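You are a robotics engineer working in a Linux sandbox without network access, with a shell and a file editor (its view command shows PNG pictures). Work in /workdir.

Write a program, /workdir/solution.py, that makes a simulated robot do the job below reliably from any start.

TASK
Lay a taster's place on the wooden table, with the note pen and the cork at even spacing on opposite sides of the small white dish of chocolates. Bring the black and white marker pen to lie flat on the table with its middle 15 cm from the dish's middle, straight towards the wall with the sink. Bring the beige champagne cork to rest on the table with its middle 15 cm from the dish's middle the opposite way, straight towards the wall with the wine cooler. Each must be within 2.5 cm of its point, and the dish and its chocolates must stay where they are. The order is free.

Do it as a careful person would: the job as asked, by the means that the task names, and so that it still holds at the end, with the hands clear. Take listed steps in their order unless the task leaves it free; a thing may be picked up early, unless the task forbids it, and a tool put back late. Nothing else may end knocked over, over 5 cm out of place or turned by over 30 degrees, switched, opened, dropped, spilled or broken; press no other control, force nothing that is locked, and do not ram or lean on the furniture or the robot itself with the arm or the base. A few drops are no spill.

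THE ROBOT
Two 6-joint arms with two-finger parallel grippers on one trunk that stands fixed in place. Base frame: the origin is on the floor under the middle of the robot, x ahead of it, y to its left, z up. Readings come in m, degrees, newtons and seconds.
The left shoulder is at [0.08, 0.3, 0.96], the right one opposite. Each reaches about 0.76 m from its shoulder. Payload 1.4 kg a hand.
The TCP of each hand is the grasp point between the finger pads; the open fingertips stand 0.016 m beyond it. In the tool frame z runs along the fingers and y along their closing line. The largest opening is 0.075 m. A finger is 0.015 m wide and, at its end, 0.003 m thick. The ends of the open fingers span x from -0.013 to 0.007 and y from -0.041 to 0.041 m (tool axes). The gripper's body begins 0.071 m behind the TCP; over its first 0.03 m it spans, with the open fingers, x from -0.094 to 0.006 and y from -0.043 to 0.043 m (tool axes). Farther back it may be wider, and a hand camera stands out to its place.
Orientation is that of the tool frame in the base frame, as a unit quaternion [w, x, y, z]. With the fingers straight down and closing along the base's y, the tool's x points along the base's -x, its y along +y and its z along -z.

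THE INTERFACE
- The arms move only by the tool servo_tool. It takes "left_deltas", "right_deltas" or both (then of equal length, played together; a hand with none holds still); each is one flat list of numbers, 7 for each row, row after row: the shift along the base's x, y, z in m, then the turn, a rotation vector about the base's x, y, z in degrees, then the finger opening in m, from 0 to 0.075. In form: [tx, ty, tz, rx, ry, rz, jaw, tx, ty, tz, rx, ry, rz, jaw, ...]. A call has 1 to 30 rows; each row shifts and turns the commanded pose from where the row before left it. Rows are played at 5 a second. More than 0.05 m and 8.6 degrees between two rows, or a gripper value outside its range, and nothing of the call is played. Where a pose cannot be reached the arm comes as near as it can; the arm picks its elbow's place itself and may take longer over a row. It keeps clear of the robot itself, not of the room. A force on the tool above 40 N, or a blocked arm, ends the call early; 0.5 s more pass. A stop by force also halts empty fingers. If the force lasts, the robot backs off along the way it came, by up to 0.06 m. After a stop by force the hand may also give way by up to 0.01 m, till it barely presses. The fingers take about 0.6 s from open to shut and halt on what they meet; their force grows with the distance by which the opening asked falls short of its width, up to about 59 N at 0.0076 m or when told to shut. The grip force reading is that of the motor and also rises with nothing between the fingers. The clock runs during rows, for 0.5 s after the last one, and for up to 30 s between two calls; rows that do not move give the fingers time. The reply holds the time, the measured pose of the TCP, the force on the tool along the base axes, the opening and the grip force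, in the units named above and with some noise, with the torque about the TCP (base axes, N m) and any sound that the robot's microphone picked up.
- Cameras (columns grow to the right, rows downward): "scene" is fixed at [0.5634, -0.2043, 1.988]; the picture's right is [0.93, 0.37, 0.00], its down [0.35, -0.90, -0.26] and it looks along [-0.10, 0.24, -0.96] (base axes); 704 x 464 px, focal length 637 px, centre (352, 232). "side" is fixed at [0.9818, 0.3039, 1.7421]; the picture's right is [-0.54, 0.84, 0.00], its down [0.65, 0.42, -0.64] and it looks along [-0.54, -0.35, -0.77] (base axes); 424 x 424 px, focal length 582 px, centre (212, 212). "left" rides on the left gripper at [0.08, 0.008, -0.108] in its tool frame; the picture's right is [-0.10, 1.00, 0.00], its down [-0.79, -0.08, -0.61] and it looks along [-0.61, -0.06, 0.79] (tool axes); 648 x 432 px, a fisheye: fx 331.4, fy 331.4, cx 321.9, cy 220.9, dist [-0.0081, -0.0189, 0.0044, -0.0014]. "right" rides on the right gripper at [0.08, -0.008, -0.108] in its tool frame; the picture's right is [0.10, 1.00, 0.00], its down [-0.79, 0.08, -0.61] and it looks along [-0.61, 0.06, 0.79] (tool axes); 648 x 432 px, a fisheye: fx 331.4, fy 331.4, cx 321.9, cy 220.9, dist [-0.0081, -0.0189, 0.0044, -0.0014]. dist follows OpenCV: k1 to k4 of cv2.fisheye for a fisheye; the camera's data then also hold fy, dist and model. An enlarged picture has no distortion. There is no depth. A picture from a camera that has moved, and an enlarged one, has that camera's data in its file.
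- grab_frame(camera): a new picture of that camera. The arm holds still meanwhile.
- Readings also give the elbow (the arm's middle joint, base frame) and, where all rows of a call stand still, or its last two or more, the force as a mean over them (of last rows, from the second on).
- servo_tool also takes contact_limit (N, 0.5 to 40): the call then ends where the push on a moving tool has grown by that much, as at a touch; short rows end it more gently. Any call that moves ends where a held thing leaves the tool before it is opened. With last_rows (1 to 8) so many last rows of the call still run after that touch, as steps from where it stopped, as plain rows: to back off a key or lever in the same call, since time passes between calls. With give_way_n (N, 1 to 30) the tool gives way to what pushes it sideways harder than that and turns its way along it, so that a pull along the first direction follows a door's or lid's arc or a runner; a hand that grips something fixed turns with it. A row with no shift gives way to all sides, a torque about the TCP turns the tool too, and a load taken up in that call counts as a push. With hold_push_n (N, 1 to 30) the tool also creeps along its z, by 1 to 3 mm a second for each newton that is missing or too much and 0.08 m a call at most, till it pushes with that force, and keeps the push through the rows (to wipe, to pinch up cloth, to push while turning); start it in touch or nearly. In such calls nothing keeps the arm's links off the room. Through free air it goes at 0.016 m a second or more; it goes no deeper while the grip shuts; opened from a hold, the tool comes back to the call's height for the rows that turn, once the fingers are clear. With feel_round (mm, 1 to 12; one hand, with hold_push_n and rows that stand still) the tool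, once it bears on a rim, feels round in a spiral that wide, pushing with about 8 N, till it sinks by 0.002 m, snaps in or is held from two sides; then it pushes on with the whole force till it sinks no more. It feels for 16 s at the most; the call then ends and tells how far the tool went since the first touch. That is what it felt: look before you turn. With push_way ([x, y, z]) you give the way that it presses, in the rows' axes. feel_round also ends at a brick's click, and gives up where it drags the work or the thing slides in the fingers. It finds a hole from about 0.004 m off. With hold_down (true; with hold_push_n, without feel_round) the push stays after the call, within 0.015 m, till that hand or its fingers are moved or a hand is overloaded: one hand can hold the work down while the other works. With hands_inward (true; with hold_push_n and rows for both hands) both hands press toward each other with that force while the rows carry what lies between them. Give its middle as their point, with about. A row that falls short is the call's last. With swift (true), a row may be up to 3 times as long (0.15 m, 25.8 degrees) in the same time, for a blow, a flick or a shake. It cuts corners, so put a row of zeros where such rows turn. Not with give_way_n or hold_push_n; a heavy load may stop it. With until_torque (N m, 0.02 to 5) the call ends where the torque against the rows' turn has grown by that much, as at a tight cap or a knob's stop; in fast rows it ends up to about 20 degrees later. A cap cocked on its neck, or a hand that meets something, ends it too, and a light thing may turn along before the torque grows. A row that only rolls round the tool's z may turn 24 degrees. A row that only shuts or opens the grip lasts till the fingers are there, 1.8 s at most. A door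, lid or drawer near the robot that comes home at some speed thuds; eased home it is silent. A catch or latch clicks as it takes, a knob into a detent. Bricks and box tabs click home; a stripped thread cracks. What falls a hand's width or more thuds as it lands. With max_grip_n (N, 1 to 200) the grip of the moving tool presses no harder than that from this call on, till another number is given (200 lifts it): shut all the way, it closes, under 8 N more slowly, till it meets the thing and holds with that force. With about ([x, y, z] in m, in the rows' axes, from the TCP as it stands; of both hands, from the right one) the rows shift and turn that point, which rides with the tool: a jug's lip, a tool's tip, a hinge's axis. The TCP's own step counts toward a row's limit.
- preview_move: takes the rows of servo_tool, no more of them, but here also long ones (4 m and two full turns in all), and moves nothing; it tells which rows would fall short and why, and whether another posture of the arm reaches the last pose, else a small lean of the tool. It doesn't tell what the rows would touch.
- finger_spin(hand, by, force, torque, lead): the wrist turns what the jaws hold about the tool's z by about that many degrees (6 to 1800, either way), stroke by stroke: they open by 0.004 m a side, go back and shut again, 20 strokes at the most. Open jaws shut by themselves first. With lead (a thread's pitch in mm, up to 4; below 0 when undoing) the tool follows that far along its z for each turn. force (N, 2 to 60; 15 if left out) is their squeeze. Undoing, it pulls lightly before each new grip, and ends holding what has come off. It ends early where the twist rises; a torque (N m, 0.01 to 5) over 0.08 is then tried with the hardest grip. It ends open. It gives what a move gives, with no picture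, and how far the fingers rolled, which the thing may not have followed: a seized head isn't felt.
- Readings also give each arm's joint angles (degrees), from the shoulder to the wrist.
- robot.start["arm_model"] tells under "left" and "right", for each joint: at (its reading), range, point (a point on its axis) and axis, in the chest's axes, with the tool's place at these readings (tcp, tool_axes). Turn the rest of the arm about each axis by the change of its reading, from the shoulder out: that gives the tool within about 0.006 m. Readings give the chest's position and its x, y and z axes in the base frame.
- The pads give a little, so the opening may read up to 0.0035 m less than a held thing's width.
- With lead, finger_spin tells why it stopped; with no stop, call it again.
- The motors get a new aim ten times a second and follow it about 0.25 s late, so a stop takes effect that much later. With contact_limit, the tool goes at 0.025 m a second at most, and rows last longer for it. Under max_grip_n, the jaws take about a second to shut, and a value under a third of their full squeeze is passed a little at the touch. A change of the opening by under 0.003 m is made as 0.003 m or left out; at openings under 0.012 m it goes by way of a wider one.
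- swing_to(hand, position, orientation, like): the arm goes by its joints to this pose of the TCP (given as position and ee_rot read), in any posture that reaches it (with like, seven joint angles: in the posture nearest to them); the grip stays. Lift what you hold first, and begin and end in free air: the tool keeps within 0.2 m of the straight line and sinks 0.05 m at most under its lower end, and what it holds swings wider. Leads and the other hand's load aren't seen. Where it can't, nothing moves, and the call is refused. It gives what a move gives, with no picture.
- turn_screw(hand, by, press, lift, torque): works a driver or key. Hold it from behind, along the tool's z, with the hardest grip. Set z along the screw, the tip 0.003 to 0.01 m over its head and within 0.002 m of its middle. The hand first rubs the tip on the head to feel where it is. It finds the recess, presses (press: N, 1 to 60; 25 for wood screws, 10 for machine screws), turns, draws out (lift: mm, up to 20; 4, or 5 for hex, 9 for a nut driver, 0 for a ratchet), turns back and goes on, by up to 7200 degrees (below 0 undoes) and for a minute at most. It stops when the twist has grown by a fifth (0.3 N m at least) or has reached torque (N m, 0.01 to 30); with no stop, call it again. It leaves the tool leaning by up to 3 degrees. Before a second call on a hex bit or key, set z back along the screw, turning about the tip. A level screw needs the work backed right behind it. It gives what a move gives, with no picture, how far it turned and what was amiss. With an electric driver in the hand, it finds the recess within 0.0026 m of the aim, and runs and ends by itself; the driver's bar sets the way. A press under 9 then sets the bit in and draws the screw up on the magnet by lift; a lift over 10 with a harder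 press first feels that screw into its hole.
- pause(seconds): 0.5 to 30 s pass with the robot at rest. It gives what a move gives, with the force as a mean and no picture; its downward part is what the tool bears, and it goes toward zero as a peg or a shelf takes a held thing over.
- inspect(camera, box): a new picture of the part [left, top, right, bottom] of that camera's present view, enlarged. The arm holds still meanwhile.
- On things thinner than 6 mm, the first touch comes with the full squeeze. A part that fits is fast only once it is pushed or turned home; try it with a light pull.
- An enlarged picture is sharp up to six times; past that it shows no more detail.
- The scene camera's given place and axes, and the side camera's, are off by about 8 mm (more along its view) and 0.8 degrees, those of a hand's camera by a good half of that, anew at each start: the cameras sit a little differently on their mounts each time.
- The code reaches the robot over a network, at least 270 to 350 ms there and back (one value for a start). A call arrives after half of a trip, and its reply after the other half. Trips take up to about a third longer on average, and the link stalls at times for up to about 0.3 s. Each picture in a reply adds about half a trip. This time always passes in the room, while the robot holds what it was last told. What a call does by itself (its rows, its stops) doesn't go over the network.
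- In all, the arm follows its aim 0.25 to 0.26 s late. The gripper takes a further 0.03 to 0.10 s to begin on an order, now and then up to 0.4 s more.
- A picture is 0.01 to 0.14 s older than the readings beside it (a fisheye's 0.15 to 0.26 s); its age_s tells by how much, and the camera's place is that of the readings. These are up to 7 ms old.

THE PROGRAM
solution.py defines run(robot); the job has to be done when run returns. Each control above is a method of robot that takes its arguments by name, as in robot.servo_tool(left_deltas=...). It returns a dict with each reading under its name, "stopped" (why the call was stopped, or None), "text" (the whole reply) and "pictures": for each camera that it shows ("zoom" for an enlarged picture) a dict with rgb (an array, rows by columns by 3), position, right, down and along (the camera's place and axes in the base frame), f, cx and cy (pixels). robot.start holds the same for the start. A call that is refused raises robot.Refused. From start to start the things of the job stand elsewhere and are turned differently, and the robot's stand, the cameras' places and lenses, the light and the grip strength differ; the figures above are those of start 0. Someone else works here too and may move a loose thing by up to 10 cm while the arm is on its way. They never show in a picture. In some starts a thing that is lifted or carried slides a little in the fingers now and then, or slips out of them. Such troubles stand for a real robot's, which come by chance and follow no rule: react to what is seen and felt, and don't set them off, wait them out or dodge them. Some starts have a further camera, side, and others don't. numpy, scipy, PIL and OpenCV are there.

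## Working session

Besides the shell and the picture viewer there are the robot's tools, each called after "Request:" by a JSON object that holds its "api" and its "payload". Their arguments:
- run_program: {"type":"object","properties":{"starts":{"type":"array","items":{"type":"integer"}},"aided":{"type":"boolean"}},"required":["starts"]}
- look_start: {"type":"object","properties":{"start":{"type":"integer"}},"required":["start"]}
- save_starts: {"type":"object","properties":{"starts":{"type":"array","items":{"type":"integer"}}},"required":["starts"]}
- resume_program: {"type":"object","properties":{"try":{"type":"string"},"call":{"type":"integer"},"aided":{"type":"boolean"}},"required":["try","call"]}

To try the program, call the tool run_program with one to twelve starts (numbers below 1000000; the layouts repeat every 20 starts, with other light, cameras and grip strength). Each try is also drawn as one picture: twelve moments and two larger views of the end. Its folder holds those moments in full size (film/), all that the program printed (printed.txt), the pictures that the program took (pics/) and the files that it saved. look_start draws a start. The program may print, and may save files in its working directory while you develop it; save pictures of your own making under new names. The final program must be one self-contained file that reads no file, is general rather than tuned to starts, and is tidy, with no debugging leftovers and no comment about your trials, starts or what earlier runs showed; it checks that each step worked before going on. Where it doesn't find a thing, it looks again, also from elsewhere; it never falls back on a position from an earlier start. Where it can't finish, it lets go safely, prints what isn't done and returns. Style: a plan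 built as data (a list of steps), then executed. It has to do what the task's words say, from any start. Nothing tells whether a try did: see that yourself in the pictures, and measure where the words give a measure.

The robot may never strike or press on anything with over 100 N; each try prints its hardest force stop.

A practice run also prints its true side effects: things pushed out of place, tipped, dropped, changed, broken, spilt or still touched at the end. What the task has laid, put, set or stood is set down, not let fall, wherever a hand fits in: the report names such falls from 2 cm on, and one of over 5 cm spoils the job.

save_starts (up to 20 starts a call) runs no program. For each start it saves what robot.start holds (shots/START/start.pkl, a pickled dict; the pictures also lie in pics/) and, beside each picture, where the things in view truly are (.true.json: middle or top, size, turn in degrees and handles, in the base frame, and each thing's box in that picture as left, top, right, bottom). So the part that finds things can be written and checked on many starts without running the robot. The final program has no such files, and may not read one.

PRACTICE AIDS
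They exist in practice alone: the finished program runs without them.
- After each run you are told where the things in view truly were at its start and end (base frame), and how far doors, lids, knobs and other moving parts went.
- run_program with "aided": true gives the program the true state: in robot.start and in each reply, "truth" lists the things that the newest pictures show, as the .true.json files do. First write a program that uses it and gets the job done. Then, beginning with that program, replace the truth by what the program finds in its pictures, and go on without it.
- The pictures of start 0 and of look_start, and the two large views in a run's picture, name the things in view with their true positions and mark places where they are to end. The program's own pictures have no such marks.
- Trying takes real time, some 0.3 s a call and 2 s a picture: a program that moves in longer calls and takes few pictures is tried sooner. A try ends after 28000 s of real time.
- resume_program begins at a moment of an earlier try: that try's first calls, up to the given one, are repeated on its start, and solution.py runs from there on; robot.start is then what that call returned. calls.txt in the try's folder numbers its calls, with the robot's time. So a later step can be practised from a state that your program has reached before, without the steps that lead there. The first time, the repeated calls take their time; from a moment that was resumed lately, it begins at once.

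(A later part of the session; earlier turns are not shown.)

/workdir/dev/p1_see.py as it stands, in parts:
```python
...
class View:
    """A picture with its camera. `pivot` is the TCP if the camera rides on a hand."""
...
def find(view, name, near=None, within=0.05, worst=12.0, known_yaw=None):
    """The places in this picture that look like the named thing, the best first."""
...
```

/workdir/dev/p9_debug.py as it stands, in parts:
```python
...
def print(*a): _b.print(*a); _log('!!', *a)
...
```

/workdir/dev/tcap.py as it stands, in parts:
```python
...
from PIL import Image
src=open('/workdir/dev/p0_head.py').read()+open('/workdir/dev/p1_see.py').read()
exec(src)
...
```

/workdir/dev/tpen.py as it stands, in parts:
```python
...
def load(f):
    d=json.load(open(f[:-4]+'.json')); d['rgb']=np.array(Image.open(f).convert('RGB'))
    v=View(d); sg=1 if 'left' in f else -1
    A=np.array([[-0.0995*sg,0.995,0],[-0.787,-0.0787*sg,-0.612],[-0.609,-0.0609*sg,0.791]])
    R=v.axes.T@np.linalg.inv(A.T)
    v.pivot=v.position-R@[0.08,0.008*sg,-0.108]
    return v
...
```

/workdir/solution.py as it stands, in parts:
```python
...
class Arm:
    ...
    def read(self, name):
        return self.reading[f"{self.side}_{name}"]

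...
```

Request:
{"api": "run_program", "payload": {"starts": [910,45031,612,300053,7714,18295,456,99977,1238,560079]}}

```text
start 910: the program ran to its end; ended at 127 s after 75 calls; force stops 0; side effects: none; picture: runs/024_start910/film.png
truly, at the start (base frame, m): marker pen middle [0.43, -0.425, 0.929], turned -70.0 degrees; tasting table top [0.643, -0.3, 0.92], turned -90.0 degrees; champagne cork middle [0.479, -0.083, 0.944], turned 79.0 degrees; small dish middle [0.59, -0.254, 0.93], turned -90.0 degrees; jar lid middle [0.572, 0.317, 0.981], turned -92.0 degrees; jar lid middle [0.57, 0.239, 0.981], turned -94.0 degrees; aroma jar middle [0.572, 0.317, 0.952], turned -92.0 degrees; jar lid middle [0.57, 0.395, 0.981], turned -101.0 degrees; aroma jar middle [0.57, 0.239, 0.952], turned -94.0 degrees; aroma jar middle [0.57, 0.395, 0.952], turned -101.0 degrees; jar lid middle [0.566, 0.161, 0.981], turned -87.0 degrees; aroma jar middle [0.566, 0.161, 0.952], turned -87.0 degrees; jar lid middle [0.568, 0.083, 0.981], turned -96.0 degrees; aroma jar middle [0.568, 0.083, 0.952], turned -96.0 degrees; right table drawer middle [0.514, -0.628, 0.799], slid to 0.0 (shut 0.0, open 0.34); dark chocolate middle [0.569, -0.263, 0.933], turned -157.0 degrees
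truly, at the end (base frame, m): marker pen middle [0.599, -0.411, 0.929], turned -7.0 degrees; tasting table top [0.643, -0.3, 0.92], turned -90.0 degrees; champagne cork middle [0.59, -0.109, 0.944], turned 74.0 degrees; small dish middle [0.59, -0.254, 0.93], turned -90.0 degrees; jar lid middle [0.57, 0.395, 0.981], turned -101.0 degrees; aroma jar middle [0.57, 0.395, 0.952], turned -101.0 degrees; jar lid middle [0.572, 0.317, 0.981], turned -92.0 degrees; right table drawer middle [0.514, -0.628, 0.799], slid to 0.0 (shut 0.0, open 0.34); aroma jar middle [0.572, 0.317, 0.952], turned -92.0 degrees; dark chocolate middle [0.569, -0.263, 0.933], turned -157.0 degrees; dark chocolate middle [0.599, -0.275, 0.933], turned -66.0 degrees; jar lid middle [0.57, 0.239, 0.981], turned -94.0 degrees; aroma jar middle [0.57, 0.239, 0.952], turned -94.0 degrees; dark chocolate middle [0.581, -0.233, 0.933], turned 109.0 degrees; dark chocolate middle [0.611, -0.245, 0.933], turned 23.0 degrees
truly, parts that move: right table drawer slides from 0 (shut) to 340 (open) mm: 0 at the start, 0 to 0 on the way, 0 at the end; left table drawer slides from 0 (shut) to 340 (open) mm: 0 at the start, 0 to 0 on the way, 0 at the end
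Done: the cork is 0.6 cm from its point.
Done: the pen is 0.9 cm from its point.

start 45031: the program ran to its end; ended at 138 s after 79 calls; force stops 0; side effects: none; picture: runs/024_start45031/film.png
truly, at the start (base frame, m): marker pen middle [0.536, -0.389, 0.929], turned -70.0 degrees; tasting table top [0.693, -0.3, 0.92], turned -90.0 degrees; champagne cork middle [0.389, -0.216, 0.944], turned 4.0 degrees; small dish middle [0.659, -0.314, 0.93], turned -90.0 degrees; jar lid middle [0.666, 0.281, 0.981], turned -92.0 degrees; jar lid middle [0.664, 0.359, 0.981], turned -101.0 degrees; aroma jar middle [0.666, 0.281, 0.952], turned -92.0 degrees; aroma jar middle [0.664, 0.359, 0.952], turned -101.0 degrees; jar lid middle [0.664, 0.203, 0.981], turned -94.0 degrees; aroma jar middle [0.664, 0.203, 0.952], turned -94.0 degrees; jar lid middle [0.66, 0.125, 0.981], turned -87.0 degrees; aroma jar middle [0.66, 0.125, 0.952], turned -87.0 degrees; dark chocolate middle [0.638, -0.323, 0.933], turned -157.0 degrees; right table drawer middle [0.564, -0.628, 0.799], slid to 0.0 (shut 0.0, open 0.34); left table drawer middle [0.565, 0.032, 0.799], slid to 0.0 (shut 0.0, open 0.34); jar lid middle [0.662, 0.047, 0.981], turned -96.0 degrees
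truly, at the end (base frame, m): marker pen middle [0.657, -0.463, 0.929], turned -16.0 degrees; tasting table top [0.693, -0.3, 0.92], turned -90.0 degrees; champagne cork middle [0.668, -0.164, 0.944], turned 6.0 degrees; small dish middle [0.659, -0.314, 0.93], turned -90.0 degrees; right table drawer middle [0.564, -0.628, 0.799], slid to 0.0 (shut 0.0, open 0.34); dark chocolate middle [0.638, -0.323, 0.933], turned -157.0 degrees; jar lid middle [0.664, 0.359, 0.981], turned -101.0 degrees
truly, parts that move: right table drawer slides from 0 (shut) to 340 (open) mm: 0 at the start, 0 to 0 on the way, 0 at the end; left table drawer slides from 0 (shut) to 340 (open) mm: 0 at the start, 0 to 0 on the way, 0 at the end
Done: the cork is 0.9 cm from its point.
Done: the pen is 0.0 cm from its point.

start 612: the program ran to its end; ended at 146 s after 83 calls; force stops 0; side effects: none; picture: runs/024_start612/film.png
truly, at the start (base frame, m): marker pen middle [0.604, -0.181, 0.929], turned -70.0 degrees; tasting table top [0.843, 0.25, 0.92], turned -90.0 degrees; champagne cork middle [0.547, 0.153, 0.944], turned 52.0 degrees; small dish middle [0.688, 0.005, 0.93], turned -90.0 degrees; dark chocolate middle [0.679, 0.026, 0.933], turned 109.0 degrees; right table drawer middle [0.714, -0.078, 0.799], slid to 0.0 (shut 0.0, open 0.34); dark chocolate middle [0.667, -0.004, 0.933], turned -157.0 degrees; dark chocolate middle [0.697, -0.016, 0.933], turned -66.0 degrees; dark chocolate middle [0.709, 0.014, 0.933], turned 23.0 degrees; left table drawer middle [0.715, 0.582, 0.799], slid to 0.0 (shut 0.0, open 0.34); aroma jar middle [0.812, 0.458, 0.952], turned -96.0 degrees; tumbler middle [0.82, -0.43, 0.966], turned -90.0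 degrees
truly, at the end (base frame, m): marker pen middle [0.7, -0.143, 0.929], turned 6.0 degrees; tasting table top [0.843, 0.25, 0.92], turned -90.0 degrees; champagne cork middle [0.686, 0.154, 0.944], turned 54.0 degrees; small dish middle [0.688, 0.005, 0.93], turned -90.0 degrees
truly, parts that move: right table drawer slides from 0 (shut) to 340 (open) mm: 0 at the start, 0 to 0 on the way, 0 at the end; left table drawer slides from 0 (shut) to 340 (open) mm: 0 at the start, 0 to 0 on the way, 0 at the end
cork: the cork is not where it was seen
Done: the cork is 0.2 cm from its point.
Done: the pen is 1.3 cm from its point.

start 300053: the program ran to its end; ended at 137 s after 81 calls; force stops 0; side effects: none; picture: runs/024_start300053/film.png
truly, at the start (base frame, m): marker pen middle [0.411, -0.079, 0.929], turned -70.0 degrees; tasting table top [0.693, 0.2, 0.92], turned -90.0 degrees; champagne cork middle [0.355, 0.237, 0.944], turned 73.0 degrees; small dish middle [0.615, 0.111, 0.93], turned -90.0 degrees; dark chocolate middle [0.606, 0.132, 0.933], turned 109.0 degrees; dark chocolate middle [0.594, 0.102, 0.933], turned -157.0 degrees; jar lid middle [0.662, 0.439, 0.981], turned -96.0 degrees; dark chocolate middle [0.636, 0.12, 0.933], turned 23.0 degrees; aroma jar middle [0.662, 0.439, 0.952], turned -96.0 degrees; dark chocolate middle [0.624, 0.09, 0.933], turned -66.0 degrees; jar lid middle [0.66, 0.517, 0.981], turned -87.0 degrees; left table drawer middle [0.565, 0.532, 0.799], slid to 0.0 (shut 0.0, open 0.34); aroma jar middle [0.66, 0.517, 0.952], turned -87.0 degrees; tumbler middle [0.67, -0.48, 0.966], turned -90.0 degrees
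truly, at the end (base frame, m): marker pen middle [0.616, -0.042, 0.929], turned -22.0 degrees; tasting table top [0.693, 0.2, 0.92], turned -90.0 degrees; champagne cork middle [0.621, 0.26, 0.944], turned 63.0 degrees; small dish middle [0.615, 0.111, 0.93], turned -90.0 degrees; jar lid middle [0.66, 0.517, 0.981], turned -87.0 degrees; jar lid middle [0.662, 0.439, 0.981], turned -96.0 degrees; aroma jar middle [0.66, 0.517, 0.952], turned -87.0 degrees; aroma jar middle [0.662, 0.439, 0.952], turned -96.0 degrees; tumbler middle [0.67, -0.48, 0.966], turned -90.0 degrees; jar lid middle [0.664, 0.595, 0.981], turned -94.0 degrees; aroma jar middle [0.664, 0.595, 0.952], turned -94.0 degrees
truly, parts that move: left table drawer slides from 0 (shut) to 340 (open) mm: 0 at the start, 0 to 0 on the way, 0 at the end; right table drawer slides from 0 (shut) to 340 (open) mm: 0 at the start, 0 to 0 on the way, 0 at the end
Done: the cork is 0.7 cm from its point.
Done: the pen is 0.3 cm from its point.

start 7714: the program ran to its end; ended at 136 s after 78 calls; force stops 0; side effects: none; picture: runs/024_start7714/film.png
truly, at the start (base frame, m): marker pen middle [0.479, -0.153, 0.929], turned -70.0 degrees; tasting table top [0.793, -0.1, 0.92], turned -90.0 degrees; champagne cork middle [0.489, 0.156, 0.944], turned 82.0 degrees; small dish middle [0.672, 0.054, 0.93], turned -90.0 degrees; left table drawer middle [0.665, 0.232, 0.799], slid to 0.0 (shut 0.0, open 0.34); right table drawer middle [0.664, -0.428, 0.799], slid to 0.0 (shut 0.0, open 0.34); aroma jar middle [0.695, 0.283, 0.952], turned -96.0 degrees; aroma jar middle [0.693, 0.361, 0.952], turned -87.0 degrees; jar lid middle [0.695, 0.283, 0.981], turned -96.0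 degrees; jar lid middle [0.693, 0.361, 0.981], turned -87.0 degrees; aroma jar middle [0.697, 0.439, 0.952], turned -94.0 degrees; dark chocolate middle [0.663, 0.075, 0.933], turned 109.0 degrees; jar lid middle [0.697, 0.439, 0.981], turned -94.0 degrees; dark chocolate middle [0.651, 0.045, 0.933], turned -157.0 degrees
truly, at the end (base frame, m): marker pen middle [0.67, -0.102, 0.93], turned 19.0 degrees; tasting table top [0.793, -0.1, 0.92], turned -90.0 degrees; champagne cork middle [0.679, 0.202, 0.944], turned 66.0 degrees; small dish middle [0.672, 0.054, 0.93], turned -90.0 degrees
truly, parts that move: left table drawer slides from 0 (shut) to 340 (open) mm: 0 at the start, 0 to 0 on the way, 0 at the end; right table drawer slides from 0 (shut) to 340 (open) mm: 0 at the start, 0 to 0 on the way, 0 at the end
Done: the cork is 0.8 cm from its point.
Done: the pen is 0.5 cm from its point.

start 18295: the program ran to its end; ended at 152 s after 87 calls; force stops 0; side effects: none; picture: runs/024_start18295/film.png
truly, at the start (base frame, m): marker pen middle [0.429, -0.06, 0.929], turned -70.0 degrees; tasting table top [0.643, 0.15, 0.92], turned -90.0 degrees; champagne cork middle [0.417, 0.222, 0.944], turned -37.0 degrees; small dish middle [0.607, 0.1, 0.93], turned -90.0 degrees; dark chocolate middle [0.598, 0.121, 0.933], turned 109.0 degrees; left table drawer middle [0.515, 0.482, 0.799], slid to 0.0 (shut 0.0, open 0.34); dark chocolate middle [0.586, 0.091, 0.933], turned -157.0 degrees; dark chocolate middle [0.628, 0.109, 0.933], turned 23.0 degrees; dark chocolate middle [0.616, 0.079, 0.933], turned -66.0 degrees; tumbler middle [0.62, -0.53, 0.966], turned -90.0 degrees; jar lid middle [0.665, 0.533,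 0.981], turned -96.0 degrees; aroma jar middle [0.665, 0.533, 0.952], turned -96.0 degrees; spittoon middle [0.67, -0.36, 1.003], turned -100.0 degrees
truly, at the end (base frame, m): marker pen middle [0.603, -0.05, 0.929], turned -32.0 degrees; tasting table top [0.643, 0.15, 0.92], turned -90.0 degrees; champagne cork middle [0.61, 0.254, 0.944], turned -28.0 degrees; small dish middle [0.607, 0.1, 0.93], turned -90.0 degrees; tumbler middle [0.62, -0.53, 0.966], turned -90.0 degrees; jar lid middle [0.665, 0.533, 0.981], turned -96.0 degrees; aroma jar middle [0.665, 0.533, 0.952], turned -96.0 degrees; jar lid middle [0.663, 0.611, 0.981], turned -87.0 degrees; spittoon middle [0.67, -0.36, 1.003], turned -100.0 degrees; aroma jar middle [0.663, 0.611, 0.952], turned -87.0 degrees
truly, parts that move: left table drawer slides from 0 (shut) to 340 (open) mm: 0 at the start, 0 to 0 on the way, 0 at the end; right table drawer slides from 0 (shut) to 340 (open) mm: 0 at the start, 0 to 0 on the way, 0 at the end
cork: the cork is not where it was seen
Done: the cork is 0.4 cm from its point.
Done: the pen is 0.4 cm from its point.

start 456: the program ran to its end; ended at 126 s after 77 calls; force stops 0; side effects: none; picture: runs/024_start456/film.png
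truly, at the start (base frame, m): marker pen middle [0.451, -0.511, 0.929], turned -70.0 degrees; tasting table top [0.643, -0.3, 0.92], turned -90.0 degrees; champagne cork middle [0.404, -0.199, 0.944], turned -163.0 degrees; small dish middle [0.541, -0.289, 0.93], turned -90.0 degrees; jar lid middle [0.614, 0.346, 0.981], turned -101.0 degrees; jar lid middle [0.616, 0.268, 0.981], turned -92.0 degrees; aroma jar middle [0.614, 0.346, 0.952], turned -101.0 degrees; aroma jar middle [0.616, 0.268, 0.952], turned -92.0 degrees; jar lid middle [0.614, 0.19, 0.981], turned -94.0 degrees; aroma jar middle [0.614, 0.19, 0.952], turned -94.0 degrees; dark chocolate middle [0.52, -0.298, 0.933], turned -157.0 degrees; jar lid middle [0.61, 0.112, 0.981], turned -87.0 degrees; dark chocolate middle [0.55, -0.31, 0.933], turned -66.0 degrees; aroma jar middle [0.61, 0.112, 0.952], turned -87.0 degrees; dark chocolate middle [0.532, -0.268, 0.933], turned 109.0 degrees; dark chocolate middle [0.562, -0.28, 0.933], turned 23.0 degrees
truly, at the end (base frame, m): marker pen middle [0.541, -0.437, 0.929], turned -25.0 degrees; tasting table top [0.643, -0.3, 0.92], turned -90.0 degrees; champagne cork middle [0.55, -0.14, 0.944], turned -156.0 degrees; small dish middle [0.541, -0.289, 0.93], turned -90.0 degrees; dark chocolate middle [0.52, -0.298, 0.933], turned -157.0 degrees; dark chocolate middle [0.55, -0.31, 0.933], turned -66.0 degrees; dark chocolate middle [0.532, -0.268, 0.933], turned 109.0 degrees; right table drawer middle [0.514, -0.628, 0.799], slid to 0.0 (shut 0.0, open 0.34); dark chocolate middle [0.562, -0.28, 0.933], turned 23.0 degrees; aroma jar middle [0.616, 0.268, 0.952], turned -92.0 degrees
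truly, parts that move: right table drawer slides from 0 (shut) to 340 (open) mm: 0 at the start, 0 to 0 on the way, 0 at the end; left table drawer slides from 0 (shut) to 340 (open) mm: 0 at the start, 0 to 0 on the way, 0 at the end
Done: the cork is 1.0 cm from its point.
Done: the pen is 0.1 cm from its point.

start 99977: the program ran to its end; ended at 132 s after 81 calls; force stops 0; side effects: none; picture: runs/024_start99977/film.png
truly, at the start (base frame, m): marker pen middle [0.461, -0.46, 0.929], turned -70.0 degrees; tasting table top [0.693, -0.3, 0.92], turned -90.0 degrees; champagne cork middle [0.455, -0.122, 0.944], turned 136.0 degrees; small dish middle [0.561, -0.273, 0.93], turned -90.0 degrees; jar lid middle [0.595, 0.317, 0.981], turned -92.0 degrees; jar lid middle [0.593, 0.239, 0.981], turned -94.0 degrees; aroma jar middle [0.595, 0.317, 0.952], turned -92.0 degrees; aroma jar middle [0.593, 0.239, 0.952], turned -94.0 degrees; jar lid middle [0.593, 0.395, 0.981], turned -101.0 degrees; aroma jar middle [0.593, 0.395, 0.952], turned -101.0 degrees; jar lid middle [0.589, 0.161, 0.981], turned -87.0 degrees; aroma jar middle [0.589, 0.161, 0.952], turned -87.0 degrees; jar lid middle [0.591, 0.083, 0.981], turned -96.0 degrees; aroma jar middle [0.591, 0.083, 0.952], turned -96.0 degrees; dark chocolate middle [0.54, -0.282, 0.933], turned -157.0 degrees; dark chocolate middle [0.57, -0.294, 0.933], turned -66.0 degrees
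truly, at the end (base frame, m): marker pen middle [0.563, -0.424, 0.929], turned -23.0 degrees; tasting table top [0.693, -0.3, 0.92], turned -90.0 degrees; champagne cork middle [0.566, -0.126, 0.944], turned 132.0 degrees; small dish middle [0.561, -0.273, 0.93], turned -90.0 degrees; jar lid middle [0.593, 0.395, 0.981], turned -101.0 degrees; aroma jar middle [0.593, 0.395, 0.952], turned -101.0 degrees; dark chocolate middle [0.54, -0.282, 0.933], turned -157.0 degrees; jar lid middle [0.595, 0.317, 0.981], turned -92.0 degrees; aroma jar middle [0.595, 0.317, 0.952], turned -92.0 degrees; dark chocolate middle [0.57, -0.294, 0.933], turned -66.0 degrees; dark chocolate middle [0.552, -0.252, 0.933], turned 109.0 degrees; right table drawer middle [0.564, -0.628, 0.799], slid to 0.0 (shut 0.0, open 0.34); dark chocolate middle [0.582, -0.264, 0.933], turned 23.0 degrees; jar lid middle [0.593, 0.239, 0.981], turned -94.0 degrees; aroma jar middle [0.593, 0.239, 0.952], turned -94.0 degrees
truly, parts that move: right table drawer slides from 0 (shut) to 340 (open) mm: 0 at the start, 0 to 0 on the way, 0 at the end; left table drawer slides from 0 (shut) to 340 (open) mm: 0 at the start, 0 to 0 on the way, 0 at the end
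Done: the cork is 0.8 cm from its point.
Done: the pen is 0.1 cm from its point.

start 1238: the program ran to its end; ended at 129 s after 78 calls; force stops 0; side effects: none; picture: runs/024_start1238/film.png
truly, at the start (base frame, m): marker pen middle [0.52, -0.479, 0.929], turned -70.0 degrees; tasting table top [0.643, -0.35, 0.92], turned -90.0 degrees; champagne cork middle [0.475, -0.234, 0.944], turned -150.0 degrees; small dish middle [0.587, -0.29, 0.93], turned -90.0 degrees; dark chocolate middle [0.566, -0.299, 0.933], turned -157.0 degrees; jar lid middle [0.699, 0.345, 0.981], turned -101.0 degrees; jar lid middle [0.701, 0.267, 0.981], turned -92.0 degrees; dark chocolate middle [0.596, -0.311, 0.933], turned -66.0 degrees; dark chocolate middle [0.578, -0.269, 0.933], turned 109.0 degrees; aroma jar middle [0.699, 0.345, 0.952], turned -101.0 degrees; aroma jar middle [0.701, 0.267, 0.952], turned -92.0 degrees; jar lid middle [0.699, 0.189, 0.981], turned -94.0 degrees; aroma jar middle [0.699, 0.189, 0.952], turned -94.0 degrees; dark chocolate middle [0.608, -0.281, 0.933], turned 23.0 degrees; right table drawer middle [0.514, -0.678, 0.799], slid to 0.0 (shut 0.0, open 0.34); jar lid middle [0.695, 0.111, 0.981], turned -87.0 degrees
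truly, at the end (base frame, m): marker pen middle [0.594, -0.443, 0.929], turned -25.0 degrees; tasting table top [0.643, -0.35, 0.92], turned -90.0 degrees; champagne cork middle [0.587, -0.144, 0.944], turned -126.0 degrees; small dish middle [0.587, -0.29, 0.93], turned -90.0 degrees; dark chocolate middle [0.566, -0.299, 0.933], turned -157.0 degrees; dark chocolate middle [0.596, -0.311, 0.933], turned -66.0 degrees; right table drawer middle [0.514, -0.678, 0.799], slid to 0.0 (shut 0.0, open 0.34); dark chocolate middle [0.578, -0.269, 0.933], turned 109.0 degrees; dark chocolate middle [0.608, -0.281, 0.933], turned 23.0 degrees
truly, parts that move: right table drawer slides from 0 (shut) to 340 (open) mm: 0 at the start, 0 to 0 on the way, 0 at the end; left table drawer slides from 0 (shut) to 340 (open) mm: 0 at the start, 0 to 0 on the way, 0 at the end
Done: the cork is 0.6 cm from its point.
Done: the pen is 0.6 cm from its point.

start 560079: the program ran to its end; ended at 131 s after 75 calls; force stops 0; side effects: none; picture: runs/024_start560079/film.png
truly, at the start (base frame, m): marker pen middle [0.485, -0.398, 0.929], turned -70.0 degrees; tasting table top [0.693, -0.3, 0.92], turned -90.0 degrees; champagne cork middle [0.451, -0.112, 0.944], turned -131.0 degrees; small dish middle [0.671, -0.232, 0.93], turned -90.0 degrees; right table drawer middle [0.564, -0.628, 0.799], slid to 0.0 (shut 0.0, open 0.34); left table drawer middle [0.565, 0.032, 0.799], slid to 0.0 (shut 0.0, open 0.34)
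truly, at the end (base frame, m): marker pen middle [0.676, -0.378, 0.929], turned -7.0 degrees; tasting table top [0.693, -0.3, 0.92], turned -90.0 degrees; champagne cork middle [0.676, -0.081, 0.944], turned -138.0 degrees; small dish middle [0.671, -0.232, 0.93], turned -90.0 degrees; right table drawer middle [0.564, -0.628, 0.799], slid to 0.0 (shut 0.0, open 0.34)
truly, parts that move: right table drawer slides from 0 (shut) to 340 (open) mm: 0 at the start, 0 to 0 on the way, 0 at the end; left table drawer slides from 0 (shut) to 340 (open) mm: 0 at the start, 0 to 0 on the way, 0 at the end
Done: the cork is 0.7 cm from its point.
Done: the pen is 0.6 cm from its point.
```

```bash
cd /workdir; python3 - <<'E'
import json,glob,numpy as np
from PIL import Image
exec(open('dev/p0_head.py').read()+open('dev/p1_see.py').read())
for r in ('024_start612','024_start18295'):
    print(r)
    for f in sorted(glob.glob(f'runs/{r}/pics/*scene.png'))[:3]:
        j=json.load(open(f[:-3]+'json')); j['rgb']=np.array(Image.open(f).convert('RGB'))
        try:
            v=View(j); print(' ',f[-13:],{n:(find(v,n,worst=30)[0].xy.round(3).tolist()) for n in ('cork','dish')})
        except Exception as e: print(' ',f,repr(e),list(j)[:12])
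D={4200:(.664,-.124,.663,.173,.664,.022),53161:(.644,-.192,.646,.105,.639,-.044),7782:(.566,-.419,.571,-.116,.568,-.266),90123:(.714,-.409,.715,-.109,.722,-.255),31444:(.664,-.16,.661,.136,.66,-.013),265:(.625,-.024,.639,.281,.635,.126),880006:(.691,-.151,.691,.147,.693,-.001),1727:(.585,-.187,.591,.109,.587,-.047),64508:(.675,-.148,.674,.141,.675,-.003),2349:(.639,-.032,.63,.253,.632,.114),
910:(.599,-.411,.59,-.109,.59,-.254),45031:(.657,-.463,.668,-.164,.659,-.314),612:(.7,-.143,.686,.154,.688,.005),300053:(.616,-.042,.621,.26,.615,.111),7714:(.67,-.102,.679,.202,.672,.054),18295:(.603,-.05,.61,.254,.607,.1),456:(.541,-.437,.55,-.14,.541,-.289),99977:(.563,-.424,.566,-.126,.561,-.273),1238:(.594,-.443,.587,-.144,.587,-.29),560079:(.676,-.378,.676,-.081,.671,-.232)}
A=np.array(list(D.values()))
print('pen mm',(np.linalg.norm(A[:,:2]-A[:,4:]-[0,-.15],axis=1)*1e3).round().tolist())
print('cork mm',(np.linalg.norm(A[:,2:4]-A[:,4:]-[0,.15],axis=1)*1e3).round().tolist())
E
md5sum solution.py runs/024_start612/solution.py
```

```text
024_start612
  000_scene.png {'cork': [0.573, 0.162], 'dish': [0.714, 0.014]}
  004_scene.png {'cork': [0.572, 0.162], 'dish': [0.714, 0.014]}
  014_scene.png {'cork': [0.572, 0.162], 'dish': [0.714, 0.014]}
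024_start18295
  000_scene.png {'cork': [0.439, 0.214], 'dish': [0.626, 0.093]}
  004_scene.png {'cork': [0.439, 0.214], 'dish': [0.625, 0.094]}
  014_scene.png {'cork': [0.439, 0.214], 'dish': [0.626, 0.093]}
pen mm [4.0, 5.0, 4.0, 9.0, 5.0, 10.0, 2.0, 10.0, 5.0, 8.0, 11.0, 2.0, 12.0, 3.0, 6.0, 4.0, 2.0, 2.0, 8.0, 6.0]
cork mm [1.0, 7.0, 3.0, 8.0, 1.0, 6.0, 3.0, 7.0, 6.0, 11.0, 5.0, 9.0, 2.0, 6.0, 7.0, 5.0, 9.0, 6.0, 4.0, 5.0]
17d008ff0c73bdf70ef9c80c1a0801f9  solution.py
17d008ff0c73bdf70ef9c80c1a0801f9  runs/024_start612/solution.py
```

View /workdir/runs/024_start18295/film.png

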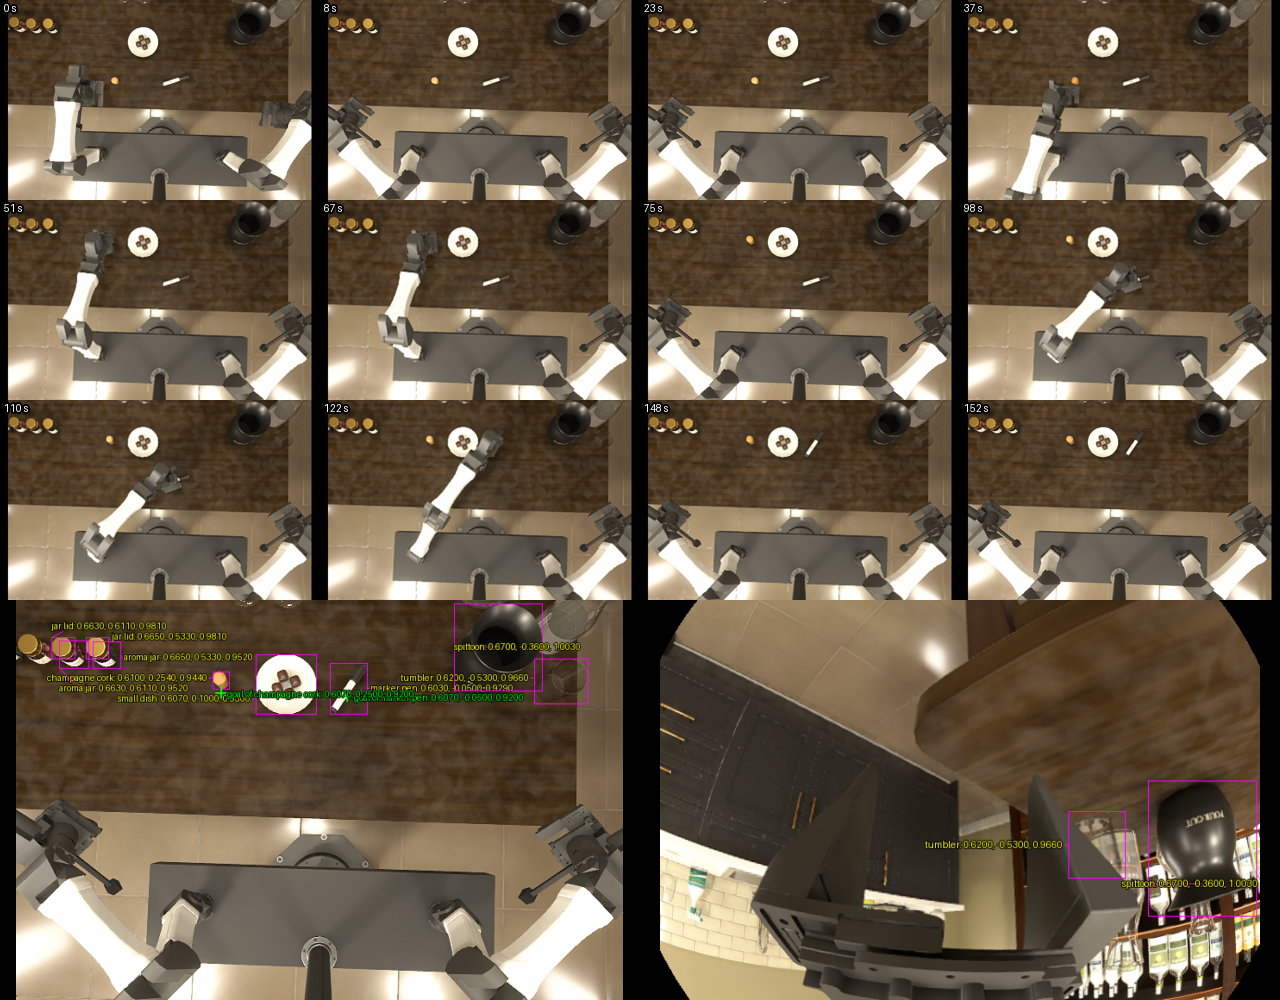

